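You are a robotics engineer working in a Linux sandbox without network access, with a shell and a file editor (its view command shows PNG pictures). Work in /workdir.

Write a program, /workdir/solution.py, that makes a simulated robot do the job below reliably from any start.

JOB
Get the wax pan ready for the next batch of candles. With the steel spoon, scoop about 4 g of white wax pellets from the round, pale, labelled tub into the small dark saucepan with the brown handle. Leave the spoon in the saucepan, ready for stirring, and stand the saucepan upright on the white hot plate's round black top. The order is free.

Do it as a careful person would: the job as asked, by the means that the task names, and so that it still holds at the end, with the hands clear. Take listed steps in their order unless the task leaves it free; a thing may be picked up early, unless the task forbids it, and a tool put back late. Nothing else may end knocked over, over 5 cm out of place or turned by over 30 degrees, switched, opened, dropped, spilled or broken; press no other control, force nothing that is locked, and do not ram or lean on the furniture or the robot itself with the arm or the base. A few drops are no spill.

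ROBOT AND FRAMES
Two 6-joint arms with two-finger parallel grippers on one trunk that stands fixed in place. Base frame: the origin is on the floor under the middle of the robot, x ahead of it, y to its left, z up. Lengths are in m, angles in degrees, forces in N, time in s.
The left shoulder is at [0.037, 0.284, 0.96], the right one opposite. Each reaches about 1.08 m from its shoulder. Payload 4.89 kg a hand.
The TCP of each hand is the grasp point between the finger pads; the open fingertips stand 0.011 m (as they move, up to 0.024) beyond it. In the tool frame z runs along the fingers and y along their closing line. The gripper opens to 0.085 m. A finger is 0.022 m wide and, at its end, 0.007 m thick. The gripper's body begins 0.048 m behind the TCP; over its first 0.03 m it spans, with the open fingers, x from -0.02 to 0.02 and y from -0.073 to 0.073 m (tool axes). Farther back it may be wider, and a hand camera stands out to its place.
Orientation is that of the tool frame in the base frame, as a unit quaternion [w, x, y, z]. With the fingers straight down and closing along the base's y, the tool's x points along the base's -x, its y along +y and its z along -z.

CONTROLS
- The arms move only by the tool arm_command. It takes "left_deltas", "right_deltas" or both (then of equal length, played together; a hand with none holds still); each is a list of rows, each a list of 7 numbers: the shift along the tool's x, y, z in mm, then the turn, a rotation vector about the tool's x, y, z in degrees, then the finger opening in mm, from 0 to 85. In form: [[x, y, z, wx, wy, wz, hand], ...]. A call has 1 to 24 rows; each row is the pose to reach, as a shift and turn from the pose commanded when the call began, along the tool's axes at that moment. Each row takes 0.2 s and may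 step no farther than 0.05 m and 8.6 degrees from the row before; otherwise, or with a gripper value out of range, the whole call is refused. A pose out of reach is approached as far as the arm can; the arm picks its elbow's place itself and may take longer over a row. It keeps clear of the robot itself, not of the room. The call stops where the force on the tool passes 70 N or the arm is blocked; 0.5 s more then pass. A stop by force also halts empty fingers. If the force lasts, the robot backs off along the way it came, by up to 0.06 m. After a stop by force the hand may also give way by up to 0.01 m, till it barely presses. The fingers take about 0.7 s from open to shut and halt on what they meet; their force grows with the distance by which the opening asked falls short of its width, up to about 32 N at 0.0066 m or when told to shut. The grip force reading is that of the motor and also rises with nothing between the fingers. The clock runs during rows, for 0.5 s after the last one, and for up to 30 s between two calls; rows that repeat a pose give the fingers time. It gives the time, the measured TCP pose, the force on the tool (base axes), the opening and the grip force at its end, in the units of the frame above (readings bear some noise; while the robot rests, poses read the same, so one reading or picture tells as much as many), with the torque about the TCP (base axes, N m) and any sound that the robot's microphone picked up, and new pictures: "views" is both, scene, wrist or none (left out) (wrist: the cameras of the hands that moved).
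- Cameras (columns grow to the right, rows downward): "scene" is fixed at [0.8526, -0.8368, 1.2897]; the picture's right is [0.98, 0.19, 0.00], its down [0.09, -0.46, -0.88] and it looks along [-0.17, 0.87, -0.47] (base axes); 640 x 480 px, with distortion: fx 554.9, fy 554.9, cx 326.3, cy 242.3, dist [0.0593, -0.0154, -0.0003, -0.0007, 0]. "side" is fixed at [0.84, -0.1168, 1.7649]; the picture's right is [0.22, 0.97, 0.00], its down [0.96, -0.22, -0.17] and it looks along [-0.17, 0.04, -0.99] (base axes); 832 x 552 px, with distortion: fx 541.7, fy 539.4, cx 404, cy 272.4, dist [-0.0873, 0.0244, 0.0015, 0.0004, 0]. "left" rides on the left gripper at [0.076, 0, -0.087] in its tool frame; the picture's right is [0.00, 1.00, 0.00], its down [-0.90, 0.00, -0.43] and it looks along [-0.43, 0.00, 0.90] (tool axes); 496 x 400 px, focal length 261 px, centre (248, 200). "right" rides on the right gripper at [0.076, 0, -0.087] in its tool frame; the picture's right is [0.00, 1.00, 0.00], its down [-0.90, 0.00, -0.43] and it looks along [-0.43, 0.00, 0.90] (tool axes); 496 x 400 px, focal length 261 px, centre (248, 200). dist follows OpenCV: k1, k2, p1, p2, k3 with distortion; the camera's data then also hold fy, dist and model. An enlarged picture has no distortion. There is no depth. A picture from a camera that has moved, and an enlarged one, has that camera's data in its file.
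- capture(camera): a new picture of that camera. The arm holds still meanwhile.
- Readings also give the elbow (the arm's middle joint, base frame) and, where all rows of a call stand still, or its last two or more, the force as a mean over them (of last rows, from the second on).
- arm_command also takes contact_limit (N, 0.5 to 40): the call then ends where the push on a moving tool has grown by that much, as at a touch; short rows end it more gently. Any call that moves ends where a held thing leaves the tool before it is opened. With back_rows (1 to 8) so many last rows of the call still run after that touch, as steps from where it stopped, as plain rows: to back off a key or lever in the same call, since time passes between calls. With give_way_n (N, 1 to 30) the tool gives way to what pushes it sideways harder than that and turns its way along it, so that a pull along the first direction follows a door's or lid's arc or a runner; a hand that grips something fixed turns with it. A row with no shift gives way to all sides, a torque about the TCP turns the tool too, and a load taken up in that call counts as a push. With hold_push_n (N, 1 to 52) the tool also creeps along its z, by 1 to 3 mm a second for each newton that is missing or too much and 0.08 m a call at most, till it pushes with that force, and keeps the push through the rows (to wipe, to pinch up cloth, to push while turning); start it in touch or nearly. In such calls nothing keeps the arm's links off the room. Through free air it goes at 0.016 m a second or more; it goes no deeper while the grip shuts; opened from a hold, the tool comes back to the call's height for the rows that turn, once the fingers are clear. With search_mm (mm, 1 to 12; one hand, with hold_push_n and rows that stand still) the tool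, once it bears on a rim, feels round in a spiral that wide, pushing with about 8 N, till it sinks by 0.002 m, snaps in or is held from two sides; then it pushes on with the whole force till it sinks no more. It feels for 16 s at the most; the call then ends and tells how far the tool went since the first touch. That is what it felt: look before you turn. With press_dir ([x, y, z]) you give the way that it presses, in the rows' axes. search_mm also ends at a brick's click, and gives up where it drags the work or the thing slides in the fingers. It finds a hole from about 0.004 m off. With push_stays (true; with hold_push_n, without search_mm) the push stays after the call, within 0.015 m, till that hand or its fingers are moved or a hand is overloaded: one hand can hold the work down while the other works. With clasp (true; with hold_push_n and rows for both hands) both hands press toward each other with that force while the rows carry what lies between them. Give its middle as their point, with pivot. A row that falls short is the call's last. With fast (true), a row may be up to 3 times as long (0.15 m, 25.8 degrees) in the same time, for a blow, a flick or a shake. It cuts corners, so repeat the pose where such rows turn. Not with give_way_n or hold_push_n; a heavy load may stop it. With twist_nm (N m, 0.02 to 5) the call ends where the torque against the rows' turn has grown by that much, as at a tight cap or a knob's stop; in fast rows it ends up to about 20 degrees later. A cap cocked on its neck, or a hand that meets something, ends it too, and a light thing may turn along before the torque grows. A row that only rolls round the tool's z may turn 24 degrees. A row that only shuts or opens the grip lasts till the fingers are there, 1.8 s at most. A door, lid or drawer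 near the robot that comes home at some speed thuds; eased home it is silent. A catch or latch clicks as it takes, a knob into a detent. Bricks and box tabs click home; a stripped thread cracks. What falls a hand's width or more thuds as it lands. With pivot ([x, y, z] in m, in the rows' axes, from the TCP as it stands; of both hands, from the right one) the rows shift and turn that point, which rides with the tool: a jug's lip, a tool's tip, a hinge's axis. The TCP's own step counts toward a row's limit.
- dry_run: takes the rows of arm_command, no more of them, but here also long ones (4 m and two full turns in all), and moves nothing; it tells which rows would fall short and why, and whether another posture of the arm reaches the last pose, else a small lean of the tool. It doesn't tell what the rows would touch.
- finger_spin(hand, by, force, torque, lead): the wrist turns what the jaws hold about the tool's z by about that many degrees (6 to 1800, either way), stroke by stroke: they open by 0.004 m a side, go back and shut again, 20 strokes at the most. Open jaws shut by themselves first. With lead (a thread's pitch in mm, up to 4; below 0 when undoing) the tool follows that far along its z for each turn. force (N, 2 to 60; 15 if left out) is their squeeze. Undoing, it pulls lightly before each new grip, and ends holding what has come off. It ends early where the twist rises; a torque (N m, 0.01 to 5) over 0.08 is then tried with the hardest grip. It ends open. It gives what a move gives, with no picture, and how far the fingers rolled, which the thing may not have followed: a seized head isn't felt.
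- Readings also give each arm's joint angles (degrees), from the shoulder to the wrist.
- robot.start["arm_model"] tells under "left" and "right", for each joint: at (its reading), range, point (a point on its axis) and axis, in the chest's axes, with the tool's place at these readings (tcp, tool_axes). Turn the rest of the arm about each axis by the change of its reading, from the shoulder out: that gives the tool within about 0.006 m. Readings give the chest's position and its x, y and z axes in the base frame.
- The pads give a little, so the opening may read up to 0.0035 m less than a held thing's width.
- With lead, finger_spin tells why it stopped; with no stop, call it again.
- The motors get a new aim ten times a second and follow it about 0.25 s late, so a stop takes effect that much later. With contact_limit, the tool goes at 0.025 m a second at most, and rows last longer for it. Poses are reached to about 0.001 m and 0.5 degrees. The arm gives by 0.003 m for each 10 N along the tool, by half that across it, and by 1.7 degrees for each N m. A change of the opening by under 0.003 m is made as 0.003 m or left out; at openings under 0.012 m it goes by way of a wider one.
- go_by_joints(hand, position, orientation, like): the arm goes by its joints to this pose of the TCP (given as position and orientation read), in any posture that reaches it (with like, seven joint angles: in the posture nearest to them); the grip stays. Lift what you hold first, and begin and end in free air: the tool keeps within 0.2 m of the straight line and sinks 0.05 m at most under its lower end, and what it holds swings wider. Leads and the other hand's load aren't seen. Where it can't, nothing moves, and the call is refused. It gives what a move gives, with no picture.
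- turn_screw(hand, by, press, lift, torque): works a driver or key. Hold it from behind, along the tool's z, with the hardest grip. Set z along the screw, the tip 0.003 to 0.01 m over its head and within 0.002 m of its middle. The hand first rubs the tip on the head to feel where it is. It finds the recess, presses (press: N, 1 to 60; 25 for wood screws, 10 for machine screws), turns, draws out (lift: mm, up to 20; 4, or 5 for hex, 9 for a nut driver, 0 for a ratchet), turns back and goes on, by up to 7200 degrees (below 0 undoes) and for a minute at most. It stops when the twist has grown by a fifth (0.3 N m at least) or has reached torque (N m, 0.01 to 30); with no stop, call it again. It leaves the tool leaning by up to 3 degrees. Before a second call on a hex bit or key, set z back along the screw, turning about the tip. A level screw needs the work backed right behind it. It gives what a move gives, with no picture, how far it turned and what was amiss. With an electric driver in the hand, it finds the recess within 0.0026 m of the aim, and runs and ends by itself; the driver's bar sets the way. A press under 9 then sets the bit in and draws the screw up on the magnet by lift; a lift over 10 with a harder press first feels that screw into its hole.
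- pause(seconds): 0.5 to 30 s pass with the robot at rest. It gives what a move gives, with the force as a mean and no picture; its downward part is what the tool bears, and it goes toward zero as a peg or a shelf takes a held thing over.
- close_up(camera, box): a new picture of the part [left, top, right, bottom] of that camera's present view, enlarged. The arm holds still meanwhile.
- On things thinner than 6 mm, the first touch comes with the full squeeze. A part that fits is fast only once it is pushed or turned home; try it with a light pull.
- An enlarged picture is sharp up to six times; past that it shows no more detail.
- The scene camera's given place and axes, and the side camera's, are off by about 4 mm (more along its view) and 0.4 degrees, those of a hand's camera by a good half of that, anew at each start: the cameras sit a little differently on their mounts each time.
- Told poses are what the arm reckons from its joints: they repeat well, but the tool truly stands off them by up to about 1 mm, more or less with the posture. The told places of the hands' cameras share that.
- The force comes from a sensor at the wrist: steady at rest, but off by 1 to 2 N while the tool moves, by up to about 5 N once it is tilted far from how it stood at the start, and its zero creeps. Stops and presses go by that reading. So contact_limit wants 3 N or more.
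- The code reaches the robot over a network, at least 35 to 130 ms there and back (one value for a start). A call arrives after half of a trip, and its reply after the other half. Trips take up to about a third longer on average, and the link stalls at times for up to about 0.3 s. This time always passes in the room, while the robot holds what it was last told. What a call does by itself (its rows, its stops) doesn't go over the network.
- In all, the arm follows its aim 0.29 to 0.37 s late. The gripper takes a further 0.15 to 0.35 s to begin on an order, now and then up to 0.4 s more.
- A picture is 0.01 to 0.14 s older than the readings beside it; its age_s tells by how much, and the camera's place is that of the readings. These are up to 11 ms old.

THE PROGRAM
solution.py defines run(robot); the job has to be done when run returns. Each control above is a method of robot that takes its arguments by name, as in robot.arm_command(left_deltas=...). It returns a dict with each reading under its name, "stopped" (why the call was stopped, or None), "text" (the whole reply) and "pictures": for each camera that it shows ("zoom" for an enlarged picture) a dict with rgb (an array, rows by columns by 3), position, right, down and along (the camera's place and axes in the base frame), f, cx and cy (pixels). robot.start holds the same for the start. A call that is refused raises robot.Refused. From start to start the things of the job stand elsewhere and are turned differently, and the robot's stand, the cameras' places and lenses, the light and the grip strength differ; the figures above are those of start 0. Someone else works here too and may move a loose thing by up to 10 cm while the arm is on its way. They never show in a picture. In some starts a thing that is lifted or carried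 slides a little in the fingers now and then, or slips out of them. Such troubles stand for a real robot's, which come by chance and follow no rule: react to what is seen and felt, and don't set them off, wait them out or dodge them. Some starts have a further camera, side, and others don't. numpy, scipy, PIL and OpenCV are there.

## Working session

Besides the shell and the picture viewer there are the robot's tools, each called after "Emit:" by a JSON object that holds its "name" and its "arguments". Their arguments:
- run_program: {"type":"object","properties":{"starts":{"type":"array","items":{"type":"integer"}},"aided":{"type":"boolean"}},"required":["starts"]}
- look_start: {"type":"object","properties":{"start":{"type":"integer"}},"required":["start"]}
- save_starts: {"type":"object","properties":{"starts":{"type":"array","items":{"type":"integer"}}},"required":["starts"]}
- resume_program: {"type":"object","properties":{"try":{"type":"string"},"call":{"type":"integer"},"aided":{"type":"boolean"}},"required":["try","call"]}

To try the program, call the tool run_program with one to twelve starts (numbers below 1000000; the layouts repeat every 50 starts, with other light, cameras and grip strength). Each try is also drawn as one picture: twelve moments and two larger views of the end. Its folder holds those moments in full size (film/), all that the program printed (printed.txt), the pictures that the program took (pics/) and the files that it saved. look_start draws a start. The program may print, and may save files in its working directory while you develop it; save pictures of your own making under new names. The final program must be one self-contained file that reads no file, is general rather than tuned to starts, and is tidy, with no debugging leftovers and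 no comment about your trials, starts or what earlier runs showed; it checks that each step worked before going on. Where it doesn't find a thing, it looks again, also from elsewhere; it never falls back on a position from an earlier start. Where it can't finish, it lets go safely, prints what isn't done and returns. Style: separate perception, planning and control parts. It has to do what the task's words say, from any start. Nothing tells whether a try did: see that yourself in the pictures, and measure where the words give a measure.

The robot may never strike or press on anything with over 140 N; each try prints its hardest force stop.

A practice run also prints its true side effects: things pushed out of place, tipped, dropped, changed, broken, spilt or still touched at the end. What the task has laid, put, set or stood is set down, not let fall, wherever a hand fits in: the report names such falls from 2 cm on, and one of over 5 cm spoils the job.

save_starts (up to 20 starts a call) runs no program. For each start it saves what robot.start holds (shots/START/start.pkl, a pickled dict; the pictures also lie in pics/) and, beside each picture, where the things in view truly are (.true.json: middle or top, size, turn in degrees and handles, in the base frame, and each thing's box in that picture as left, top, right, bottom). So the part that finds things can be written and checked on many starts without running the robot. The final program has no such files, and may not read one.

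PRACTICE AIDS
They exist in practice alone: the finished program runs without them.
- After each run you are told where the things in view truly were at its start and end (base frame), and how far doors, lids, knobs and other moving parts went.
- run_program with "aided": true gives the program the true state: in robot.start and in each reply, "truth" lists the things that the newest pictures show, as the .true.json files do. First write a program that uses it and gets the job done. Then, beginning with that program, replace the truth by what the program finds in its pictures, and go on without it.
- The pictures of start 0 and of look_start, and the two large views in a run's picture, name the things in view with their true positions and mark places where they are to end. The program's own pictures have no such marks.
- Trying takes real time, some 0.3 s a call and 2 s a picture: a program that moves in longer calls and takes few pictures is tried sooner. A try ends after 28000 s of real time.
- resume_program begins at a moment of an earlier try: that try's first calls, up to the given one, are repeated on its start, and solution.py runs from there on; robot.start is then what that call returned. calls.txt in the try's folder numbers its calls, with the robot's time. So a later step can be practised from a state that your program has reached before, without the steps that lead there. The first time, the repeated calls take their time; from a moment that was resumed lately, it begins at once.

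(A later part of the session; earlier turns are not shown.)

```bash
cd /workdir && cat src/c_perception.py
```

```text
# =============================================================================
# Perception
# =============================================================================

MAP_STEP = 0.002
MAP = np.stack(np.meshgrid(np.arange(0.42, 1.16, MAP_STEP), np.arange(-0.6, 0.66, MAP_STEP), TABLE,
                           indexing='ij'), -1)[:, :, 0]


def ramp(value, zero, one):
    return np.clip((value - zero) / (one - zero), 0, 1)


def blur(image, sigma):
    return cv2.GaussianBlur(image, (0, 0), sigma)


class View:
    """A picture with its camera, and the colour cues that tell the things from the wooden top."""

    def __init__(self, picture, on_hand=True, offset=0.0):
        self.eye = np.array(picture['position'], float) + offset
        self.axes = np.array([picture['right'], picture['down'], picture['along']], float)
        self.focal = np.array([picture['f'], picture.get('fy', picture['f'])])
        self.centre = np.array([picture['cx'], picture['cy']]) - 0.5
        self.lens = picture.get('dist')
        self.on_hand = on_hand
        rgb = np.float32(picture['rgb']) + 8
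        red, green, blue = np.moveaxis(np.log(blur(rgb, 0.7)), -1, 0)
        self.warmth = red - blue
        self.grey = ramp(self.warmth, 0.34, 0.12)
        self.brown = ramp(red - green - 0.6 * (green - blue), 0.08, 0.22)
        self.wood = (1 - self.grey) * (1 - self.brown)
        brightness = rgb.mean(-1)
        on_wood = brightness[self.wood > 0.8]
        self.light = brightness / np.float32(np.median(on_wood) if on_wood.size > 5000 else 160)

    def project(self, points):
        """Pixels of points in the base frame, and whether the picture shows them."""
        x, y, depth = np.moveaxis((points - self.eye) @ self.axes.T, -1, 0)
        x, y = x / np.maximum(depth, 0.01), y / np.maximum(depth, 0.01)
        square = x * x + y * y
        shown = (depth > 0.01) & (square < 2) & ((y < FINGER_LINE) | (not self.on_hand))
        if self.lens is not None:
            k1, k2, p1, p2, k3 = self.lens
            gain = 1 + square * (k1 + square * (k2 + square * k3))
            x, y = (x * gain + 2 * p1 * x * y + p2 * (square + 2 * x * x),
                    y * gain + p1 * (square + 2 * y * y) + 2 * p2 * x * y)
        pixels = self.centre + self.focal * np.stack([x, y], -1)
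        inside = (pixels > 1) & (pixels < np.array(self.light.shape[::-1]) - 2)
        return pixels, shown & inside.all(-1)

    def lowered(self, by):
        """The same view, in which things that stand this high up seem to be on the table."""
        view = copy(self)
        view.eye = self.eye - by * UP
        return view

    def pixel_size(self, point):
        return abs((point - self.eye) @ self.axes[2]) / self.focal[0]

    def sample(self, image, points, hidden=0.0):
        """An image's values at a 2-d array of points."""
        pixels, shown = self.project(points)
        values = read_pixels(image, pixels)
        values[~shown] = hidden
        return values


def read_pixels(image, pixels):
    return cv2.remap(image, np.float32(pixels), None, cv2.INTER_LINEAR, borderMode=cv2.BORDER_REPLICATE)


# ---- Rough search over the whole table -------------------------------------

def ring_mean(view, image, height, inner, outer, hidden=0.0):
    """For each place of the map, an image's mean over a ring around it at this height."""
    span = np.arange(-round(outer / MAP_STEP), round(outer / MAP_STEP) + 1) * MAP_STEP
    radius = np.hypot(span[:, None], span)
    ring = np.float32((radius >= inner) & (radius <= outer))
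    return cv2.filter2D(view.sample(image, MAP + height * UP, hidden), -1, ring / ring.sum())


def roughness(view):
    shade = np.log(view.light)
    scale = max(1.0, 0.003 / view.pixel_size(view.eye + view.axes[2] * (view.eye[2] - TABLE)))
    return blur(np.abs(blur(shade, 0.4 * scale) - blur(shade, 1.5 * scale)), scale)


def stands_free(view):
    return ramp(ring_mean(view, view.wood, MELT_HEIGHT, 0.072, 0.082, hidden=0.5), 0, 0.5)


def plate_likeness(view):
    black = ring_mean(view, view.grey * ramp(view.light, 0.65, 0.45), PLATE_HEIGHT, 0, 0.05)
    white = ring_mean(view, view.grey * ramp(view.light, 0.7, 1.0), PLATE_HEIGHT - 0.006, 0.06, 0.066)
    return black * white, None


def tub_likeness(view):
    grains = view.grey * ramp(roughness(view), 0.015, 0.04) * ramp(blur(view.light, 2), 0.45, 0.65)
    bed = ring_mean(view, grains, BED_HEIGHT, 0, 0.036)
    mouth = ring_mean(view, view.grey * ramp(view.light, 0.35, 0.55), TUB_HEIGHT, 0, 0.052)
    return bed * ramp(mouth, 0.7, 1) * stands_free(view), None


def turned_means(cues, patches, step):
    """Best product, over all yaws, of each cue's mean on its patch (a polygon), and that yaw."""
    best, best_yaw = np.zeros(MAP.shape[:2]), np.zeros(MAP.shape[:2])
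    for yaw in range(0, 360, step):
        score = 1.0
        for cue, patch in zip(cues, patches):
            kernel = np.zeros((161, 161), np.float32)
            corners = transform(pose(yaw=yaw), patch)[:, 1::-1] / MAP_STEP + 80
            cv2.fillPoly(kernel, [np.int32(np.round(corners))], 1)
            score = score * cv2.filter2D(cue, -1, kernel / kernel.sum())
        best_yaw[score > best] = yaw
        best = np.maximum(best, score)
    return best, best_yaw


def strip(x0, x1, y0, y1):
    return np.array([(x0, y0, 0), (x1, y0, 0), (x1, y1, 0), (x0, y1, 0)])


def pan_likeness(view):
    melt = ring_mean(view, view.grey * ramp(view.light, 0.7, 1.0), MELT_HEIGHT, 0, 0.03)
    wall = ring_mean(view, ramp(view.light, 0.85, 0.6), MELT_HEIGHT, 0.042, 0.056)
    level = MAP + handle_point(0.11)[2] * UP
    brown, other = view.sample(view.brown, level, 0.5), 1 - view.sample(view.brown, level)
    patches = [strip(0.075, 0.145, *across) for across in ((-0.005, 0.005), (0.016, 0.024), (-0.024, -0.016))]
    handle, yaws = turned_means([brown, other, other], patches, 6)
    return ramp(melt, 0.3, 0.8) * ramp(wall, 0, 0.2) * ramp(handle, 0.15, 0.65) * stands_free(view), yaws


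def spoon_likeness(view):
    level = MAP + place(SPOON_LIE)
    steel, wood = view.sample(view.grey, level), view.sample(view.wood, level, hidden=0.5)
    patches = [spoon_outline(-0.025) * 0.9, strip(-0.125, -0.025, -0.003, 0.003),
               strip(-0.12, -0.03, 0.012, 0.018), strip(-0.12, -0.03, -0.018, -0.012)]
    return turned_means([steel, steel, wood, wood], patches, 3)


LIKENESS = {'tub': tub_likeness, 'pan': pan_likeness, 'plate': plate_likeness, 'spoon': spoon_likeness}


def candidates(name, view):
    """The few likeliest poses of a thing in a view, best first."""
    score, yaws = LIKENESS[name](view)
    score = blur(score, 1)
    for _ in range(3):
        peak = np.unravel_index(score.argmax(), score.shape)
        if score[peak] < 0.4:
            return
        spot = pose(MAP[peak], 0 if yaws is None else yaws[peak])
        yield score[peak], spot @ SPOON_LIE if name == 'spoon' else spot
        score[length(MAP - MAP[peak]) < 0.02] = 0


def table_outline(views):
    """A convex outline of the part of the table top that the views show."""
    wood = np.max([view.sample(view.wood, MAP) for view in views], 0) > 0.7
    patches, _ = ndimage.label(ndimage.binary_opening(wood, iterations=3))
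    largest = np.bincount(patches[patches > 0], minlength=1).argmax()
    return cv2.convexHull(np.float32(MAP[patches == largest][:, :2]))


# ---- Exact fit of an outline to the edges in pictures ----------------------

FREEDOM = {'tub': (24, 24, 0, 0, 0, 0), 'pan': (18, 18, 0, 0, 0, 0), 'plate': (18, 18, 0, 0, 0, 0),
           'spoon': (12, 12, 0.5, 4, 0, 15)}
LEAST_AGREEMENT = {'tub': 0.3, 'pan': 0.45, 'plate': 0.45, 'spoon': 0.45}


def nudged(frame, change):
    """The frame after a small shift (mm) and yaw, pitch and roll about its own place."""
    level = pose(place(frame), yaw_of(frame))
    return level @ pose(change[:3] / 1000, *change[3:]) @ inverse(level) @ frame


def edge_profiles(view, image, points, reach):
    """Edge strength across an outline at each of its points, out to reach (pixels) either way."""
    pixels, shown = view.project(points)
    along = unit(np.roll(pixels, -1, 0) - np.roll(pixels, 1, 0))
    across = along[:, ::-1] * (-1, 1)
    offsets = np.arange(-np.ceil(reach), np.ceil(reach) + 0.1, 0.5)
    lines = pixels[:, None] + offsets[:, None] * across[:, None]
    profile = np.mean([read_pixels(image, lines + k * along[:, None]) for k in (-1.5, 0, 1.5)], 0)
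    return across, offsets, 2 * length(np.gradient(profile, axis=1)) * shown[:, None]


def edge_image(view):
    return blur(np.dstack([np.log(view.light), 1.5 * view.warmth]), 0.7)


def edge_agreement(view, outlines, softness=0.0007):
    """How well each outline lies on edges of its own direction: 0 by chance, 1 at best."""
    sigma = max(0.6, softness / view.pixel_size(outlines[:, 0].mean(0)))
    dy, dx = np.gradient(blur(edge_image(view), sigma) * np.float32(sigma), axis=(0, 1))
    flow = np.dstack([dot(dx, dx) - dot(dy, dy), 2 * dot(dx, dy)])
    flow /= (dot(dx, dx) + dot(dy, dy) + 0.04 ** 2)[..., None]
    pixels, shown = view.project(outlines)
    tx, ty = np.moveaxis(np.roll(pixels, -1, 1) - np.roll(pixels, 1, 1), -1, 0)
    straight, slanted = np.moveaxis(read_pixels(flow, pixels), -1, 0)
    match = shown * (straight * (ty * ty - tx * tx) - slanted * 2 * tx * ty) / (tx * tx + ty * ty + 1e-9)
    return match.sum(1) / np.maximum(shown.sum(1), 0.55 * shown.shape[1])


def best_shift(views, points, reach):
    """The shift, up to reach (mm, per axis), with which an outline agrees best with the views."""
    shifts = np.array(list(product(*[np.linspace(-r, r, 2 * int(r / 1.5) + 1) / 1000 for r in reach])))
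    return shifts[sum(edge_agreement(view, points + shifts[:, None]) for view in views).argmax()]


def nearest_edges(view, image, points, tolerance):
    """For each outline point: the way across it, how far the nearest clear edge is, and if there is one."""
    across, offsets, strength = edge_profiles(view, image, points, 2.5 * tolerance)
    before, here, after = strength[:, :-2], strength[:, 1:-1], strength[:, 2:]
    peaks = (here >= before) & (here > after) & (here > 0.03)
    merit = peaks * np.sqrt(here) * np.exp(-0.5 * (offsets[1:-1] / (1.5 * tolerance)) ** 2)
    pick = np.arange(len(points)), merit.argmax(1)
    curve = np.minimum(before[pick] - 2 * here[pick] + after[pick], -1e-6)
    between = np.clip(0.25 * (before[pick] - after[pick]) / curve, -0.25, 0.25)
    return across, offsets[1:-1][pick[1]] + between, merit[pick] > 0


def fit_outline(views, outline, guess, freedom):
    """Fit a pose to the views' edges. Returns it and how well its outline agrees with them.

    freedom tells how far the guess may be off: x, y, z (mm), yaw, pitch, roll.
    """
    freedom = np.array(freedom, float)
    frame = shifted(guess, best_shift(views, transform(guess, outline), freedom[:3]))
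    images = [edge_image(view) for view in views]
    total = np.zeros(6)
    for tolerance_mm in (2.5, 2, 1.5, 1.2, 1, 0.7, 0.5, 0.4, 0.4):
        points = transform(frame, outline)
        moved = [transform(nudged(frame, 0.01 * step), outline) for step in np.diag(freedom)]
        normal, pull = np.eye(6), -total
        for view, image in zip(views, images):
            tolerance = max(1.2, tolerance_mm / 1000 / view.pixel_size(points.mean(0)))
            across, miss, found = nearest_edges(view, image, points, tolerance)
            pixels = view.project(points)[0]
            slope = np.stack([dot(view.project(m)[0] - pixels, across) for m in moved], -1) / 0.01 / tolerance
            weight = found / (1 + (miss / tolerance) ** 2) ** 2
            normal = normal + slope.T @ (slope * weight[:, None])
            pull = pull + slope.T @ (weight * miss / tolerance)
        step = np.linalg.solve(normal, pull)
        frame, total = nudged(frame, step * freedom), total + step
    return frame, np.mean([edge_agreement(view, transform(frame[None], outline)) for view in views])


def mount_offset(picture, gap):
    """How far a hand's camera sits from its told place (tool axes), going by its view of the open fingers."""
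    in_tool = dict(picture, position=place(CAMERA), right=CAMERA_AXES[0], down=CAMERA_AXES[1], along=CAMERA_AXES[2])
    pads, agreement = fit_outline([View(in_tool, on_hand=False)], pad_outline(gap), pose(), (8, 8, 12, 0, 0, 0))
    return -place(pads) if agreement > 0.5 else np.zeros(3)


def turned_to_handle(view, pan):
    """The pan's pose with x along its brown handle, or None where that doesn't show."""
    yaws = np.arange(0, 360.0)
    spokes = np.array([handle_point(radius) for radius in np.linspace(0.075, 0.145, 15)])
    points = place(pan) + heading(yaws)[:, None] * spokes[:, :1] + spokes[:, 2:] * UP
    brown = ndimage.uniform_filter1d(view.sample(view.brown, points).mean(1), 7, mode='wrap')
    if brown.max() < 0.2:
        return None
    near = (np.abs(wrap(yaws - brown.argmax())) < 12) * np.maximum(brown - brown.max() / 3, 0)
    return pose(place(pan), bearing(near @ heading(yaws)))


def fit_standing(name, view, guess):
    """The exact pose of a thing that stands about at the guess, and its agreement; (None, 0) if it doesn't."""
    if name == 'plate':
        guess = pose(place(guess), bearing(place(guess) - view.eye))
    frame, agreement = fit_outline([view], OUTLINES[name], guess, FREEDOM[name])
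    if agreement < LEAST_AGREEMENT[name]:
        return None, 0.0
    return pose((*frame[:2, 3], guess[2, 3]), yaw_of(frame), pitch_of(guess), roll_of(guess)), agreement


def track(name, view, guess):
    return fit_standing(name, view, guess)[0]


def find(name, views):
    """The pose of a thing that stands on the table, from the view that shows it best; else None."""
    best, best_merit = None, 0.0
    for view in views:
        for likeness, guess in candidates(name, view):
            frame, agreement = fit_standing(name, view, guess)
            if name == 'pan' and frame is not None:
                frame = turned_to_handle(view, frame)
            if frame is not None and likeness * agreement > best_merit:
                best, best_merit = frame, likeness * agreement
    return best


def pan_on_plate(views, plate):
    """The pan's pose if it stands somewhere on the hot plate; else None."""
    pan = find('pan', [view.lowered(PLATE_HEIGHT) for view in views])
    return raised(pan, PLATE_HEIGHT) if pan is not None and apart(pan, plate) < 0.09 else None


# ---- The spoon in any attitude ---------------------------------------------
# A state is a row of six: the place of the spoon's middle, yaw, pitch and roll.

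def spoon_frames(states):
    frames = np.tile(np.eye(4), (len(states), 1, 1))
    frames[:, :3, :3] = Rotation.from_euler('ZYX', states[:, 3:], degrees=True).as_matrix()
    frames[:, :3, 3] = states[:, :3]
    return frames @ inverse(SPOON_MIDDLE)


def fallen_states(spot, dice, count=150000):
    """Random states near a spot: lying on the table, leaning on something or lying across it."""
    pitch = dice.uniform(-30, 50, count) * (dice.random(count) < 0.85)
    lift = dice.uniform(0, 0.07, count) * dice.random(count) ** 2
    height = TABLE + 0.008 + 0.085 * np.abs(np.sin(np.radians(pitch))) + lift
    return np.c_[spot[:2] + dice.uniform(-0.11, 0.11, (count, 2)), height, dice.uniform(0, 360, count), pitch, 0 * lift]


def leaning_states(vessel, radius, height, count=20000):
    """Random states with the bowl down in a vessel and the handle on its rim."""
    ranges = (0, -35, 20, -0.015), (360, 35, 50, 0.035)
    side, skew, pitch, inward = np.random.default_rng(0).uniform(*ranges, (count, 4)).T
    along = Rotation.from_euler('ZY', np.c_[side + skew, pitch], degrees=True).apply((1, 0, 0))
    middle = height * UP - radius * heading(side) + inward[:, None] * along
    tip = middle + apart(SPOON_MIDDLE, SPOON_TIP) * along
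    rests = (length(tip[:, :2]) < radius) & (tip[:, 2] > 0) & (tip[:, 2] < height - 0.04)
    return np.c_[place(vessel) + middle, side + skew, pitch, 0 * pitch][rests]


def spoon_scores(views, frames, outline, softness):
    """How well this part of the spoon's outline lies on edges, and its spine on steel grey, in each pose."""
    spine = SPOON_SPINE[SPOON_SPINE[:, 0] < outline[:, 0].max()]
    outlines, spines = transform(frames, outline), transform(frames, spine)
    return np.mean([edge_agreement(view, outlines, softness) * view.sample(view.grey, spines).mean(1)
                    for view in views], 0)


def best_states(views, states, softness, count, outline=OUTLINES['spoon']):
    batches = np.array_split(states, 1 + len(states) // 10000)
    scores = [spoon_scores(views, spoon_frames(batch), outline[::4], softness) for batch in batches]
    return states[np.argsort(-np.concatenate(scores))[:count]]


def fit_spoon(views, guess, anywhere=False):
    """The spoon's full pose, on either face, and its agreement: near the guess, or anywhere around it."""
    dice, middle, fits = np.random.default_rng(0), place(guess @ SPOON_MIDDLE), []
    seeds = np.array([[*middle, yaw_of(guess), pitch_of(guess), 0]])
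    if anywhere:
        seeds = best_states(views, fallen_states(middle, dice), 0.003, 600)
    for face in (0, 180):
        states = seeds + (0, 0, 0, 0, 0, face)
        for softness in (0.003, 0.003, 0.002, 0.0014, 0.001, 0.0007):
            brood = dice.choice(states, 2000 + 10 * len(seeds))
            brood += softness * dice.normal(size=brood.shape) * (1.7, 1.7, 3, 1200, 2000, 4000)
            brood[:, 5] = np.clip(brood[:, 5], face - 35, face + 35)
            states = best_states(views, np.concatenate([states, brood]), softness, len(brood) // 40)
        fits.append(fit_outline(views, OUTLINES['spoon'], spoon_frames(states)[0], (3, 3, 6, 2, 4, 10)))
    spoon, agreement = max(fits, key=lambda fit: fit[1])
    hover = transform(spoon, SPOON_SPINE)[:, 2].min() - TABLE - 0.0015
    return raised(spoon, -hover * (hover < 0.008)), agreement


def leaning_spoon(views, name, vessel):
    """The pose of the spoon if it leans in this tub or pan, whose contents may hide its bowl; else None."""
    guesses = spoon_frames(best_states(views, leaning_states(vessel, *RIMS[name]), 0.0015, 6, SPOON_HANDLE))
    fits = np.array([fit_outline(views, SPOON_HANDLE, guess, (2, 2, 1, 2, 1, 10))[0] for guess in guesses])
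    scores = spoon_scores(views, fits, SPOON_HANDLE, 0.0007)
    return fits[scores.argmax()] if scores.max() > 0.47 else None


def spoon_pose(views, guess, things):
    """The spoon's full pose: about as guessed, leaning in the tub or the pan, or fallen nearby; else None."""
    spoon, agreement = fit_spoon(views, guess)
    if agreement > 0.65:
        return spoon
    for name in RIMS:
        spoon = leaning_spoon(views, name, things[name])
        if spoon is not None:
            return spoon
    spoon, agreement = fit_spoon(views, guess, anywhere=True)
    return spoon if agreement > 0.42 else None


# ---- The load on the spoon -------------------------------------------------

HEAP_STEP = 0.0004
HEAP = np.stack(np.meshgrid(np.arange(-0.027, 0.032, HEAP_STEP), np.arange(-0.026, 0.026, HEAP_STEP), 0,
                            indexing='ij'), -1)[:, :, 0]
OUTWARD = length(HEAP[..., :2] / (BOWL_LENGTH / 2, BOWL_WIDTH / 2))  # 1 on the bowl's rim
HEAP[..., 2] = -BOWL_DEPTH * np.maximum(1 - OUTWARD ** 2, 0)
GRAMS_PER_ML = 0.59


class Bowl:
    """The held spoon's bowl, seen closely from several sides."""

    def __init__(self, views, guess):
        self.views = views
        guesses = [guess @ swung(np.eye(4), SPOON_PINCH, yaw) for yaw in (0, -9, 9)]
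        fits = [fit_outline(views, spoon_outline(-0.07), frame, (8, 18, 12, 5, 5, 5)) for frame in guesses]
        self.frame, self.agreement = max(fits, key=lambda fit: fit[1])
        self.frames = [fit_outline([view], spoon_outline(-0.04), self.frame, (1.5, 1.5, 0, 0, 0, 0))[0]
                       for view in views]
        self.shades = [blur(np.log(view.light), 0.8) for view in views]

    def sample(self, images, depth):
        """Each view's image on the surface that lies this high above the bowl."""
        surface = HEAP + np.multiply.outer(depth, UP)
        return np.array([view.sample(image, transform(frame, surface))
                         for view, frame, image in zip(self.views, self.frames, images)])

    def depth_map(self):
        """For each place of the bowl, the height above it at which the views match best."""
        depths = np.arange(0, 0.024, 0.0005)
        details = [shade - blur(shade, 5) for shade in self.shades]
        layers = [self.sample(details, depth) for depth in depths]
        costs = [blur(layer.var(0), 3) / (blur(np.mean(layer ** 2, 0), 3) + 1e-5) for layer in layers]
        return ndimage.median_filter(depths[np.argmin(costs, 0)], 7)

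    def pellets(self, empty, depth):
        """Where the bowl looks white and unlike the empty one."""
        now, before = self.sample(self.shades, depth), empty.sample(empty.shades, depth)
        change = np.maximum(now - ndimage.maximum_filter(before, (1, 5, 5)),
                            ndimage.minimum_filter(before, (1, 5, 5)) - now)
        white = self.sample([view.grey for view in self.views], depth)
        return blur(np.mean(white * ramp(change, 0.05, 0.2), 0), 3) > 0.4

    def grams(self, empty):
        depth = self.depth_map()
        solid = self.pellets(empty, depth) * ramp(OUTWARD, 1.25, 1)
        return GRAMS_PER_ML * 1e6 * HEAP_STEP ** 2 * np.sum(depth * solid)
```

```bash
cd /workdir && cat src/e_planning.py
```

```text
SPOON_OPENING, PAN_OPENING, WIDE_OPEN = 0.026, 0.045, 0.085
LOW, HIGH = 0.012, 0.09
DRAG = 0.014  # a stroke pulls the tub along by up to this much
OTHER = {'left': 'right', 'right': 'left'}

# Upright cylinders (x, y, radius, height) that cover each thing, in its own frame.
SOLIDS = {
    'tub': [(0, 0, 0.056, TUB_HEIGHT)],
    'pan': [(0, 0, 0.05, PAN_HEIGHT)] + [(x, 0, 0.014, 0.066) for x in np.arange(0.06, 0.17, 0.02)],
    'plate': [(0, 0, 0.105, PLATE_HEIGHT)],
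    'spoon': [(0, 0, 0.024, 0.002)] + [(-x, 0, 0.011, 0.004) for x in np.arange(0.035, 0.15, 0.015)],
}
NO_SOLID = np.array([[9.0, 9.0, 0, 0]])

# Ways of the spoon's tip: distance past the vessel's middle, height over the table, pitch.
CARRYING_PITCH = 27
STROKE = [(-0.005, 0.04, 60), (0.005, 0.011, 58), (0.038, 0.012, 43), (0.041, 0.03, 33),
          (0.042, 0.05, CARRYING_PITCH), (0.03, 0.11, CARRYING_PITCH)]
SHED = [(0.015, 0.12, CARRYING_PITCH), (0.012, 0.084, 35), (0, 0.076, 60), (-0.005, 0.075, 80)]
DIP = [(0.02, 0.1, CARRYING_PITCH), (0.022, 0.05, 30), (0.022, 0.026, 33)]
LAY = [DIP[-1], (0.033, 0.02, 37), (0.033, 0.007, 33)]


def solids_of(name, frames):
    """A thing's cylinders (x, y, radius, top) in the base frame, for one pose or several."""
    shape = np.array(SOLIDS[name])
    tops = transform(frames, shape[:, [0, 1, 3]])
    radii = np.broadcast_to(shape[:, 2], tops.shape[:-1])
    return np.stack([tops[..., 0], tops[..., 1], radii, tops[..., 2]], -1).reshape(-1, 4)


def plan_gap(a, b):
    """The least distance between two sets of cylinders, seen from above."""
    return (length(a[:, None, :2] - b[:, :2]) - a[:, None, 2] - b[:, 2]).min()


def ball_gap(a, b):
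    """The least distance between two sets of balls."""
    a, b = a[..., :, None, :], b[..., None, :, :]
    return (length(a[..., :3] - b[..., :3]) - a[..., 3] - b[..., 3]).min()


# Off the table the spoon can only be pinched by the edges of its neck, where it may twist. For the work,
# the left hand tilts it up that way and the right one takes the handle's flat faces from behind.
FIRM_GRIP = pose((-0.096, 0, -0.003), pitch=80.5) @ pose((0, 0, -0.0235), yaw=90)


def edge_grip(spoon, at, lean=0, roll=0, turn=0):
    """The tool in the spoon's frame, pinching the edges from above at this x."""
    spot = pose((at, 0, np.interp(at, SPOON_EDGE[:, 0], SPOON_EDGE[:, 2])), roll=180 * face_down(spoon) + roll)
    return spot @ pose(pitch=-lean, roll=180) @ pose((0, 0, -0.011), turn)


def grounded(frame):
    """The tool's pose, raised if its fingertips, opened for the spoon, would be below the table top."""
    corners = np.array(list(product((-0.011, 0.011), (-0.02, 0.02), (0.023,))))
    return raised(frame, max(0, TABLE - transform(frame, corners)[:, 2].min()))


def lies_flat(spoon):
    return abs(pitch_of(spoon)) < 12 and spoon[2, 3] < TABLE + 0.02


def stands_in(spoon, pan):
    return length((place(spoon) - place(pan))[:2]) < PAN_RADIUS and spoon[2, 3] < pan[2, 3] + PAN_HEIGHT


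def swing_clear(yaw, pan):
    """How far a spoon in the pan has to be swung from this direction to leave room at the pan's handle."""
    across = wrap(yaw - yaw_of(pan))
    return np.clip(across, -100, 100) - across


def sliding_grip(lean, flipped):
    """The tool in the pan's frame, pinching the handle from above."""
    return pose(handle_point(0.1) + 0.004 * UP, pitch=lean) @ DOWN @ pose(yaw=180 * flipped)


CARRYING_GRIP = pose(handle_point(0.084), pitch=58) @ DOWN @ pose((0, 0, -0.002))


def tip_frames(vessel, yaw, way):
    """Poses of the spoon's tip along a way through a tub or pan."""
    return [pose(place(vessel) + out * heading(yaw) + height * UP, yaw, pitch) for out, height, pitch in way]


def shedding_pitch(share, steepest):
    """A pitch at which this share of a full load or more stays on the spoon, beyond the steepest it has borne."""
    return max(np.interp(share, (0.7, 0.9), (47, 43)), steepest + 4)


def camera_poses(eye, target, slopes):
    """Tool poses, all round the line of sight, that show the target at these slopes in the picture."""
    sight = unit(target - eye)
    for slope, roll in product(slopes, range(0, 360, 15)):
        aim = Rotation.align_vectors([sight], [unit(np.r_[slope, 1] @ CAMERA_AXES)])[0]
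        frame = pose(eye)
        frame[:3, :3] = (Rotation.from_rotvec(sight * roll, degrees=True) * aim).as_matrix()
        yield frame @ inverse(CAMERA)


def orbited(frame, target, by):
    """The tool's pose after a turn about the target that shifts its camera by about this much."""
    sight = place(frame @ CAMERA) - target
    turn = pose(target)
    turn[:3, :3] = Rotation.align_vectors([unit(sight + by)], [unit(sight)])[0].as_matrix()
    return turn @ shifted(frame, -target)


class Planner:
    """Chooses grips and paths that the arms reach and that keep clear of the things and of each other."""

    def __init__(self, start, things):
        self.reach = {side: Reach(start, side) for side in OTHER}
        self.things = things
        self.table = None
        self.spoon_hold = FIRM_GRIP
        self.necks = [-0.044, -0.056]

    # ---- Clearance ---------------------------------------------------------

    def solids(self, *skipped):
        return np.concatenate([NO_SOLID] + [
            solids_of(name, frame) for name, frame in self.things.items() if name not in skipped])

    def on_table(self, point):
        return cv2.pointPolygonTest(self.table, (float(point[0]), float(point[1])), True)

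    def balls(self, side, path, opening):
        hand = hand_balls(opening)
        radii = np.broadcast_to(hand[:, 3:], (len(path), len(hand), 1))
        placed = np.concatenate([transform(path, hand[:, :3]), radii], -1)
        return np.concatenate([placed, self.reach[side].solve(path)[1]], 1)

    def clearance(self, side, path, opening, *skipped, other=None):
        """The least distance of the arm from what it must not touch; nearness to its own limits counts too."""
        path, reach = np.asarray(path), self.reach[side]
        balls = self.balls(side, path, opening)
        limits = [reach.slack(reach.solve(path)[0]) / 500, 3 * ball_gap(balls[:, :-5], balls[:, -3:]) - 0.007]
        balls, solids = balls.reshape(-1, 4), self.solids(*skipped)
        aside = np.maximum(length(balls[:, None, :2] - solids[:, :2]) - solids[:, 2], 0)
        above = np.maximum(balls[:, None, 2] - solids[:, 3], 0)
        bulky = balls[balls[:, 3] > 0.014]
        gaps = [*limits, np.hypot(aside, above) - balls[:, 3:], bulky[:, 2] - bulky[:, 3] - TABLE]
        if other is not None:
            others = self.balls(OTHER[side], np.reshape(other, (-1, 4, 4)), PAN_OPENING)
            gaps.append(ball_gap(balls, others) - 0.02)
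        return min(gap.min() for gap in gaps)

    def clear(self, *args, margin=0.008, **options):
        return self.clearance(*args, **options) >= margin

    # ---- Moves through free air --------------------------------------------

    def transit(self, side, a, b, opening, other, level=False):
        """A clear path from a to b, over the things if need be; level keeps a held spoon from swaying."""
        reach = self.reach[side]
        join = (lambda p, q: through([p, q], 0.025, 6)) if level else reach.swing
        room = max(self.clearance(side, [a], opening, other=other), -0.015)
        room = min(room, max(self.clearance(side, [b], opening, other=other), 0)) - 0.004
        roll = reach.roll(b) - reach.roll(a)
        ends = [(a, b)] if level else [(a, b), (a @ pose(yaw=roll), b), (a, b @ pose(yaw=-roll))]
        for margin, rolled, height, pull in product((0.02, 0.008), ends, (0, 0.2, 0.27, 0.34), (0, 0.15, 0.3)):
            tops = [raised(end, max(0, TABLE + height - end[2, 3])) for end in (a, *rolled, b)]
            inner = [shifted(top, pull * (reach.base - place(top)) * (1, 1, 0)) for top in tops[1:3]]
            stops = [a, tops[0], *inner, tops[3], b]
            legs = [join(p, q)[1:] for p, q in zip(stops, stops[1:]) if not np.allclose(p, q)]
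            path = np.concatenate([a[None], *legs])
            if self.clear(side, path, opening, other=other, margin=min(margin, room)):
                return path
        return None

    def rest(self, side, now):
        """A pose out of the way on the arm's own side, with the wrist rolled as it is now."""
        reach = self.reach[side]
        spot = reach.base * (1, 1.4, 1) + (0.46, 0, 0.14)
        roll = np.clip(reach.roll(now), -140, 140)
        options = [pose(spot, yaw) @ DOWN for yaw in range(0, 360, 10)]
        return min(options, key=lambda frame: abs(reach.roll(frame) - roll))

    def survey_poses(self, side):
        """High poses from which a hand's camera sees the table, in pairs for its near and far part."""
        out = np.sign(self.reach[side].base[1])
        return [[pose((x + ahead, y * out, 1.26), pitch=pitch) @ DOWN @ inverse(CAMERA)
                 for ahead, pitch in ((0, 8), (0.065, -10))] for x, y in ((0.66, 0.19), (0.66, 0.38), (0.58, 0.04))]

    def viewpoints(self, side, target, near, other, spread=0.0):
        """Three poses, this far around one spot, that look down on the target; little wrist roll from near."""
        reach = self.reach[side]
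        roll = reach.roll(near)
        for aside in (0, 35, 70):
            home, options = bearing(reach.base - target) - aside * np.sign(reach.base[1]), []
            for back in np.array([0.18, 0.24, 0.3, 0.36]) - 2 * spread:
                frames = camera_poses(target + 0.28 * UP + back * heading(home), target, [(0, -0.33)])
                options += [(back + abs(reach.roll(frame) - roll) / 600, frame) for frame in frames]
            for frame in cheapest(options):
                frames = [orbited(frame, target, spread * heading(home + way)) for way in (120, 0, -120)]
                if self.clear(side, frames, WIDE_OPEN, other=other, margin=0.015):
                    return frames
        return None

    # ---- The spoon ---------------------------------------------------------

    def can_pick(self, side, tool):
        path = through([raised(grounded(tool), 0.09), grounded(tool)], 0.02)
        return self.clear(side, path, SPOON_OPENING, 'spoon', margin=0.005)

    def can_take(self, spoon):
        """Whether the right hand can take the faces of the handle, and lift the spoon, from this pose."""
        path = [spoon @ FIRM_GRIP @ pose((0, 0, -back)) for back in (0, 0.07)]
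        return self.clear('right', [*path, *raised(path, 0.1)], SPOON_OPENING, 'spoon', margin=0.005)

    def offering(self, spoon, leans=(0, 15, -15)):
        """The left hand's grip on the lying spoon, and the tilted pose in which the right one can take it."""
        for lean in leans if lies_flat(spoon) else ():
            grip = edge_grip(spoon, self.necks[0], lean)
            if not self.can_pick('left', spoon @ grip):
                continue
            for pitch, turn in product((35, 50), (0, -20, 20)):
                tilt = (pitch - 19, 180) if face_down(spoon) else (pitch, 0)
                offered = pose((*spoon[:2, 3], TABLE + 0.027), yaw_of(spoon) + turn, *tilt)
                giving = [offered @ grip @ pose((0, 0, -back)) for back in (0.005, 0.07)]
                if self.clear('left', giving, SPOON_OPENING, 'spoon') and self.can_take(offered):
                    return grip, offered
        return None

    def parking(self, spoon):
        """Hand, grip and the spoon's way to bare table from which the left hand can offer it."""
        picks = []
        for side, turn in product(('right', 'left'), (0, 180)):
            grips = (edge_grip(spoon, at, lean, roll, turn) for roll, lean, at in product(
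                (0, 7, -7, 14, -14), (0, 15, -15, 30, -30), self.necks + [-0.08, -0.1, -0.12]))
            grip = first(grip for grip in grips if self.can_pick(side, spoon @ grip))
            picks += [] if grip is None else [(side, grip)]
        ways = self.parking_ways(spoon)
        for leans, play in (((0,), 0.012), ((0, 15, -15), 0.006)):
            for way in ways:
                if all(self.offering(way[-1] @ pose((0, off, 0), roll=roll), leans)
                       for off, roll in product((-play, play, 0), (-5, 5))):
                    for side, grip in picks:
                        path = [grounded(frame @ grip) for frame in through(way[1:], 0.02)]
                        if self.clear(side, path, SPOON_OPENING, 'spoon', margin=0.005):
                            return side, grip, way
        return None

    def parking_ways(self, spoon):
        """The spoon's ways to places on bare table: first those that stay low, clear of things and of the edge."""
        others, flat, plate = self.solids('spoon'), lies_flat(spoon), place(self.things['plate'])

        def room(*frames):
            return min(0.008, plan_gap(solids_of('spoon', through(frames, 0.02)), others))

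        steps = [spoon] + [shifted(spoon, far * heading(way)) for far in (0.02, 0.04) for way in range(0, 360, 30)]
        steps = [step for step in steps if flat and room(spoon, step) >= room(spoon) and room(step) >= 0.008]
        lying = spoon if flat else raised(SPOON_LIE, TABLE) @ pose(roll=180 * face_down(spoon))
        options = []
        for x, y, yaw in product(np.arange(0.56, plate[0] - 0.07, 0.02), np.arange(-0.3, plate[1] + 0.23, 0.03),
                                 (40, 65, 90, 115)):
            spot = pose((x, y, lying[2, 3]), yaw, pitch_of(lying), roll_of(lying))
            shape = solids_of('spoon', spot)
            inside = min(map(self.on_table, shape))
            if inside > 0.035 and plan_gap(shape, others) > 0.02:
                cost = apart(spot, spoon) / 2 + abs(yaw - 80) / 600 - 3 * min(inside, 0.1)
                options.append((cost + 0.3, [spoon, *raised([spoon, spot], HIGH), spot]))
                step = first(step for step in steps if room(step, spot) >= 0.008)
                if step is not None:
                    options.append((cost, [spoon, *raised([spoon, step, spot], LOW), spot]))
        return cheapest(options)

    def spoon_lane(self):
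        """The stretch of table that the spoon needs for a low way, if only the pan bars that."""
        def low_way():
            parking = self.parking(spoon)
            return parking[2] if parking and apart(*parking[2][:2]) < 2 * LOW else None

        spoon = self.things['spoon']
        if self.offering(spoon) or low_way():
            return NO_SOLID
        pan = self.things.pop('pan')
        way = low_way()
        self.things['pan'] = pan
        if way is None:
            return NO_SOLID
        return np.r_[solids_of('spoon', through(way, 0.02)), [[*place(way[-1] @ SPOON_MIDDLE)[:2], 0.06, 0]]]

    def by_tip(self, frames, step=0.01, turn=5.0):
        """The tool's path that takes the held spoon's tip through the frames."""
        return through(frames, step, turn) @ inverse(SPOON_TIP) @ self.spoon_hold

    def over(self, vessel, yaw):
        """The tool's pose with the spoon above a vessel, whose rim its camera then sees."""
        return self.by_tip(tip_frames(vessel, yaw, [(0.015, 0.135, CARRYING_PITCH)]))[0]

    def scoop(self, yaw):
        """The way down into the tub and the stroke through the pellets."""
        tub = self.things['tub']
        down = [STROKE[-1], (STROKE[0][0], 0.07, STROKE[0][2]), STROKE[0]]
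        return (self.by_tip(tip_frames(tub, yaw, down), 0.015, 8),
                self.by_tip(tip_frames(tub, yaw, STROKE), 0.005, 3))

    def scoop_yaw(self, used, drift):
        """A direction through fresh pellets in which the tub, dragged along a little, stays near its place."""
        def cost(yaw):
            stale = sum(max(0, 1 - abs(yaw - old) / 70) for old in used)
            return stale + drift @ heading(yaw) / 0.015 + abs(yaw - 110) / 300

        yaws = [yaw for yaw in range(-30, 151, 15) if length(drift + DRAG * heading(yaw)) < 0.042]
        return first(yaw for yaw in sorted(yaws, key=cost) if self.clear(
            'right', [self.over(self.things['tub'], yaw), *np.concatenate(self.scoop(yaw))], 0.01, 'tub'))

    def shedding(self, pitch):
        """The spoon's direction, and the path that tips it this far over the tub."""
        tub, full = self.things['tub'], np.array(SHED)
        pitches = np.r_[full[full[:, 2] < pitch, 2], pitch]
        way = np.stack([np.interp(pitches, full[:, 2], column) for column in full.T], -1)
        paths = ((yaw, self.by_tip(tip_frames(tub, yaw, way), 0.01, 4)) for yaw in (90, 110, 70, 50, 130))
        return first((yaw, path) for yaw, path in paths
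                     if self.clear('right', [self.over(tub, yaw), *path], 0.01, 'tub'))

    def serving(self, pan):
        """The spoon's direction, its handle well away from the pan's, and the paths that turn it over
        inside the pan, stand it against the rim and take the hand back."""
        yaws = [yaw for yaw in (75, 90, 60, 105, 45, 30, 120) if not swing_clear(yaw, pan)]
        for yaw, way in product(yaws, (1, -1)):
            dip = tip_frames(pan, yaw, DIP)
            turned = dip[-1] @ pose(roll=140 * way)
            lay = self.by_tip([turned] + tip_frames(pan, yaw, LAY), 0.006, 8.4)
            paths = self.by_tip(dip + [turned], 0.012, 8.4), lay, through([lay[-1], lay[-1] @ pose((0, 0, -0.08))], 0.02)
            if self.clear('right', [self.over(pan, yaw), *np.concatenate(paths)], SPOON_OPENING, 'pan', 'spoon'):
                return yaw, paths
        return None

    def reseating(self, spoon):
        """Hand, grip and the turn about the pan's axis that takes the spoon in it away from the pan's handle."""
        pan = self.things['pan']
        swing = swing_clear(yaw_of(spoon), pan)
        for at, lean, side, turn in product((-0.1, -0.12), (0, 15, 30, -15), ('right', 'left'), (0, 180)):
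            tool = spoon @ edge_grip(spoon, at, lean, turn=turn)
            path = [swung(tool, place(pan), angle) for angle in np.linspace(0, swing, 9)]
            if self.clear(side, [raised(tool, 0.09), *path, raised(path[-1], 0.08)], SPOON_OPENING, 'pan', 'spoon'):
                return side, inverse(spoon) @ tool, swing
        return None

    def inspection(self):
        """Where to hold the spoon over bare table, and three poses of the left hand that look into its bowl."""
        solids, tub = self.solids('spoon'), place(self.things['tub'])

        def cost(spot):
            behind = np.array([[spot[0], spot[1] - 0.06, 0.055, 0], [spot[0], spot[1] - 0.13, 0.03, 0]])
            bare = min(plan_gap(behind, solids), *(self.on_table(disc) - disc[2] for disc in behind), 0.015)
            return length(spot - tub) - 6 * bare

        spots = [np.array([x, y, TABLE + 0.12]) for x, y in product(
            np.arange(0.54, 0.86, 0.02), np.arange(-0.3, 0.2, 0.02))]
        for spot in sorted(spots, key=cost):
            spoon = pose(spot, 90, CARRYING_PITCH)
            hand = spoon @ self.spoon_hold
            eyes = self.clear('right', [hand], 0.01, margin=0.012) and self.inspecting_poses(spot, hand)
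            if eyes:
                return spoon, eyes
        return None

    def inspecting_poses(self, spot, other):
        reach = self.reach['left']
        middles = camera_poses(spot + (0, 0.085, 0.18), spot, [(0, -0.33), (0.3, -0.33), (-0.3, -0.33)])
        options = [(abs(reach.roll(middle)), [shifted(middle, (x, 0, 0)) for x in (-0.035, 0, 0.035)])
                   for middle in middles]
        return first(row for row in cheapest(options) if self.clear('left', row, WIDE_OPEN, other=other))

    # ---- The pan -----------------------------------------------------------

    def carry_yaw(self, pan):
        """The handle's direction on the hot plate, if the left hand can carry the pan there."""
        return first(yaw for yaw in sorted(range(70, 250, 5), key=lambda yaw: abs(wrap(yaw - yaw_of(pan))))
                     if self.clear('left', through(self.carry(pan, yaw), 0.04) @ CARRYING_GRIP, PAN_OPENING,
                                   'pan', 'spoon'))

    def carry(self, pan, yaw):
        """The pan's poses: where it stands, just off the table, lifted, beside the hot plate, above it and on it."""
        goal = pose(place(self.things['plate']) + PLATE_HEIGHT * UP, yaw)
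        way = through([raised(pan, goal[2, 3] + 0.025 - pan[2, 3]), raised(goal, 0.025)], 0.01)
        beside = way[np.abs(apart(way, way[-1]) - 0.14).argmin()]
        return [pan, raised(pan, LOW), way[0], beside, way[-1], goal]

    def watching(self, pan, yaw, near):
        """A pose from which the right hand's camera sees the hot plate while the left hand carries the pan."""
        hand = through(self.carry(pan, yaw), 0.06, 20) @ CARRYING_GRIP
        return first(self.viewpoints('right', place(self.things['plate']), near, [hand, raised(hand, 0.08)]) or ())

    def pan_fits(self, pan, filled, play=0.0, lane=NO_SOLID):
        """Whether the remaining steps can be done with the pan here, or up to play off it."""
        if plan_gap(solids_of('pan', pan), lane) < 0.03:
            return False
        for off in ((play, play, 0), (play, -play, 0), (0, 0, 0)):
            moved = shifted(pan, off)
            if not filled and self.serving(moved) is None:
                return False
            if self.carry_yaw(moved) is None:
                return False
        return True

    def pan_slide(self, filled, busy, lane):
        """Hand, grip and the pan's path along the table to a place where the rest can be done.

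        busy is the pose of the right hand, if that holds the spoon.
        """
        pan, plate = self.things['pan'], place(self.things['plate'])
        goals = [pose((x, y, TABLE), yaw) for x, y, yaw in product(
            np.arange(0.56, plate[0] - 0.14, 0.02), np.arange(-0.12, 0.3, 0.02), (95, 110, 125))]
        goals.sort(key=lambda goal: apart(goal, pan) + abs(yaw_of(goal) - 110) / 400)
        others = self.solids('pan', *['spoon'] * filled)
        for play, goal in product((0.02, 0.01, 0.004), goals):
            if (self.on_table(place(goal)) > 0.06 + play and plan_gap(solids_of('pan', goal), others) > 0.03 + play
                    and self.pan_fits(goal, filled, play, lane)):
                slide = self.slide_to(goal, filled, busy)
                if slide:
                    return slide
        return None

    def slide_to(self, goal, filled, busy):
        pan, sides = self.things['pan'], list(OTHER) if busy is None else ['left']
        others = self.solids('pan', *['spoon'] * filled)
        room = min(0.025, plan_gap(solids_of('pan', pan), others) - 0.002)
        edge = min(0.065, self.on_table(place(pan)) - 0.002)
        short = wrap(yaw_of(goal) - yaw_of(pan))
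        turntables = [place(pan), place(goal)] + [
            place(pan) + far * heading(way) for far in (0.05, 0.1, 0.16) for way in range(0, 360, 45)]
        for spot, turn in product(turntables, (short, short - np.copysign(360, short))):
            turning = [pose(spot, yaw_of(pan) + share * turn) for share in np.linspace(0, 1, 4)]
            path = through([pan, *turning, goal], 0.01, 5)
            if self.on_table(spot) < edge or plan_gap(solids_of('pan', path), others) < room:
                continue
            for lean, side, flipped in product((0, 20, -20), sides, (False, True)):
                grip = sliding_grip(lean, flipped)
                hand = [raised(pan @ grip, 0.08), *(path @ grip), raised(goal @ grip, 0.08)]
                if self.clear(side, hand, PAN_OPENING, 'pan', 'spoon', other=busy):
                    return side, grip, path
        return None


def first(options):
    return next(iter(options), None)


def cheapest(options):
    """The second parts of (cost, option) pairs, by rising cost."""
    return [option for _, option in sorted(options, key=lambda pair: pair[0])]
```

```bash
cd /workdir && cat brief.py ed.py v.py tr.py; cat dev.py; ls runs | tail -30
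```

```text
import sys,glob,re
for d in sorted(glob.glob(f'/workdir/runs/{sys.argv[1]}_start*'),key=lambda s:int(s.split('start')[1])):
    if len(sys.argv)>2 and d.split('start')[1] not in sys.argv[2:]: continue
    o=[];n=0
    for l in open(d+'/log.txt'):
        w=l.split()
        if not w: continue
        if l.startswith('['):
            if w[3] not in('recover','survey','leave','near_spoon','pinch_neck','pinch_edges','take_handle','check_plate','check_result','let_go'): o.append(f'{w[3][:6]}@{w[0][1:]}')
            last=w[2]
        elif 'WEIGH' in l: o.append(f'W{w[2]}({float(w[6]):.0f},{float(w[7])-885:.0f},p{float(w[9]):.0f},r{float(w[10]):.0f})')
        elif 'stopped in' in l: o.append(f'<{w[0][1:]} {w[1][:-1]} row{w[5]} {" ".join(w[8:13])}>')
        elif l.startswith('   ['): o.append(l.strip()[:120])
        elif w[0]=='gap': o.append('g%.1f'%(float(w[1])*1000))
        elif w[0] in('pitch','lift'): o.append('%.3g'%float(w[1]))
        elif w[0]=='SETBACK':
            o.append('!'+w[1]+'-'+w[-1]); n+=1
            if n>9: break
        elif w[0]=='STUCK': o.append(l.strip()[:130]); break
    print(d.split('start')[1]+':',' '.join(o),last)
def edit(f,pairs):
    s=open(f).read()
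    for a,b in pairs:
        if isinstance(a,tuple):
            i=s.index(a[0]); j=s.index(a[1],i); s=s[:i]+b+s[j:]
        else:
            assert a in s,a; s=s.replace(a,b)
    open(f,'w').write(s)
import sys; sys.path.insert(0,'/workdir')
from dev import *
run=sys.argv[1]; calls=eval(sys.argv[2]); cols=int(sys.argv[3]) if len(sys.argv)>3 else 3; W=int(sys.argv[4]) if len(sys.argv)>4 else 400
P=pics(run); print([(p['call'],p['cam'][0]) for p in P][:90] if not calls else '')
ims=[]
for p in P:
    if p['call'] in calls:
        im=cv2.resize(p['pic']['rgb'][...,::-1],(W,int(W*0.8)),interpolation=cv2.INTER_AREA); cv2.putText(im,'%d %s'%(p['call'],p['cam']),(5,20),0,0.6,(0,255,0),2); ims.append(im)
if ims:
    while len(ims)%cols: ims.append(ims[0]*0)
    cv2.imwrite('/workdir/tmp/v.png',np.vstack([np.hstack(ims[i:i+cols]) for i in range(0,len(ims),cols)]))
from dev import *
def P(t,s):
    f=pose(t[s+'_position']); f[:3,:3]=Rotation.from_quat(np.roll(t[s+'_orientation'],-1)).as_matrix(); return f
if __name__=='__main__':
    run,s,a,b=sys.argv[1],sys.argv[2],int(sys.argv[3]),int(sys.argv[4])
    T=pickle.load(open(f'runs/{run}/trace.pkl','rb'))
    print(run,' '.join('%d@%.1f:%.1f/%.0f z%.0f f%s%s'%(t['n'],t['clock'],t[s+'_opening']*1000,t[s+'_finger_force'],P(t,s)[2,3]*1000-760,np.round(t[s+'_contact_force']).astype(int).tolist(),'!' if t['stopped'] else '') for t in T if a<=t['n']<=b and s in t['hand']))
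import glob,pickle,time,sys
DEBUG=[]
for f in sorted(glob.glob('/workdir/src/[a-z]_*.py')): exec(compile(open(f).read(),f,'exec'))
from truth import load
def true_frames(t):
    out={}
    if 'wax pan' in t:
        a=t['wax pan']; c=np.array(a['centre'])-0.0575*heading(a['yaw']); out['pan']=pose([c[0],c[1],c[2]-0.033],a['yaw'])
    if 'wax pellet tub' in t: out['tub']=pose([*t['wax pellet tub']['centre'][:2],TABLE])
    if 'hot plate ring' in t: out['plate']=pose([*t['hot plate ring']['top'][:2],TABLE])
    if 'steel spoon' in t:
        a=t['steel spoon']; c=np.array(a['centre'])-0.060*heading(a['yaw']); out['spoon']=pose([c[0],c[1],TABLE],a['yaw']+180)@SPOON_LIE
    return out
def pics(run):
    out=pickle.load(open(f'/workdir/runs/{run}/pics.pkl','rb'))
    for p in out: p['pic']['rgb']=cv2.imdecode(p['pic']['rgb'],1)
    return out
def draw(pic,v,pts,col=(0,0,255),im=None,k=2):
    if im is None: im=cv2.resize(pic['rgb'][...,::-1],None,fx=k,fy=k,interpolation=cv2.INTER_CUBIC)
    for u in v.project(pts)[0]: cv2.circle(im,tuple(np.int32(((u+0.5)*k-0.5)*8)),10,col,-1,cv2.LINE_AA,3)
    return im
def trace(run): return {t['n']:t for t in pickle.load(open(f'/workdir/runs/{run}/trace.pkl','rb'))}
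def tpose(t,s):
    f=pose(t[s+'_position']); f[:3,:3]=Rotation.from_quat(np.roll(t[s+'_orientation'],-1)).as_matrix(); return f
def cal_pics(run):
    P=pics(run); M={s:CAMERA_AXES@mount_offset([p['pic'] for p in P if p['cam']==s][0],0.0852) for s in OTHER}
    for p in P:
        if p['cam'] in M: q=p['pic']; q['position']=np.array(q['position'])+M[p['cam']]@np.array([q['right'],q['down'],q['along']])
    return P
def fr(f): return None if f is None else ' '.join('%.1f'%x for x in (*(place(f)*1000),*Rotation.from_matrix(f[:3,:3]).as_euler('ZYX',degrees=True)))
def unfr(s): v=list(map(float,s.split())); return pose(np.array(v[:3])/1000,*v[3:])
028_start6
028_start7
028_start8
029_start0
029_start1
029_start2
029_start5
030_start12
030_start13
030_start14
030_start15
030_start16
030_start2
030_start53
030_start54
030_start57
030_start58
030_start59
030_start6
031_start0
031_start1
031_start12
031_start13
031_start15
031_start2
031_start28
031_start3
031_start5
031_start54
031_start6
```

```bash
cd /workdir && cat runs/031_start15/log.txt | cut -c1-220 | head -60
```

```text
[0 t=0 r=1] survey
  find tub 734.7 -278.9 760.0 0.0 0.0 0.0 best agree 0.88 true 735.0 -280.0 760.0 0.0 0.0 0.0
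  find pan 633.1 28.0 760.0 53.2 0.0 0.0 best agree 0.94 true 634.4 27.1 760.0 53.0 0.0 0.0
  find plate 933.3 -80.5 760.0 28.5 0.0 0.0 best agree 0.97 true 935.0 -81.0 760.0 0.0 0.0 0.0
  find spoon 856.8 -170.0 771.5 86.5 0.0 0.0 best agree 0.72 true 857.2 -171.1 771.5 86.0 0.0 0.0
[10 t=14 r=111] locate_spoon
  find tub None best agree 0.00 true 735.0 -280.0 760.0 0.0 0.0 0.0
  find pan None best agree 0.30 true 634.4 27.1 760.0 53.0 0.0 0.0
  SPOON 856.1 -170.4 771.4 86.2 -0.1 -14.6 agree 0.78 () ([-0.0, 1.0, -1.0], 14)
[16 t=42 r=150] park_spoon
[16 t=42 r=152] pinch_edges
  track spoon agree 0.87 [2.1, 0.6, 0.0] true [1.0, 1.3, -0.1]
  feel True [1.6, 0.1, 18.3]
SETBACK spoon could not be reached
[21 t=57 r=175] recover
[22 t=59 r=178] survey
[22 t=59 r=178] locate_spoon
  find tub None best agree 0.00 true 735.0 -280.0 760.0 0.0 0.0 0.0
  find pan None best agree 0.18 true 634.4 27.1 760.0 53.0 0.0 0.0
  SPOON 906.6 -185.0 764.8 7.7 10.4 146.0 agree 0.09 () ([-7.0, 41.0, 9.0], 13)
  LEAN tub None 0.02
  LEAN pan None 0.00
Traceback (most recent call last):
  File "solution.py", line 1787, in run
    try: main(spy)
         ~~~~^^^^^
  File "solution.py", line 1713, in run
    job.work()
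    ~~~~~~~~^^
  File "solution.py", line 1299, in work
    self.locate_spoon()
    ~~~~~~~~~~~~~~~~~^^
  File "solution.py", line 1765, in new
    r=old(*a,**k)
  File "solution.py", line 1410, in locate_spoon
    spoon = spoon_pose(views, guess, self.things)
  File "solution.py", line 597, in spoon_pose
    spoon, agreement = fit_spoon(views, guess, anywhere=True)
                       ~~~~~~~~~^^^^^^^^^^^^^^^^^^^^^^^^^^^^^
  File "solution.py", line 1766, in new
    if after: after(r,*a,**k)
              ~~~~~^^^^^^^^^^
TypeError: <lambda>() got an unexpected keyword argument 'anywhere'
```

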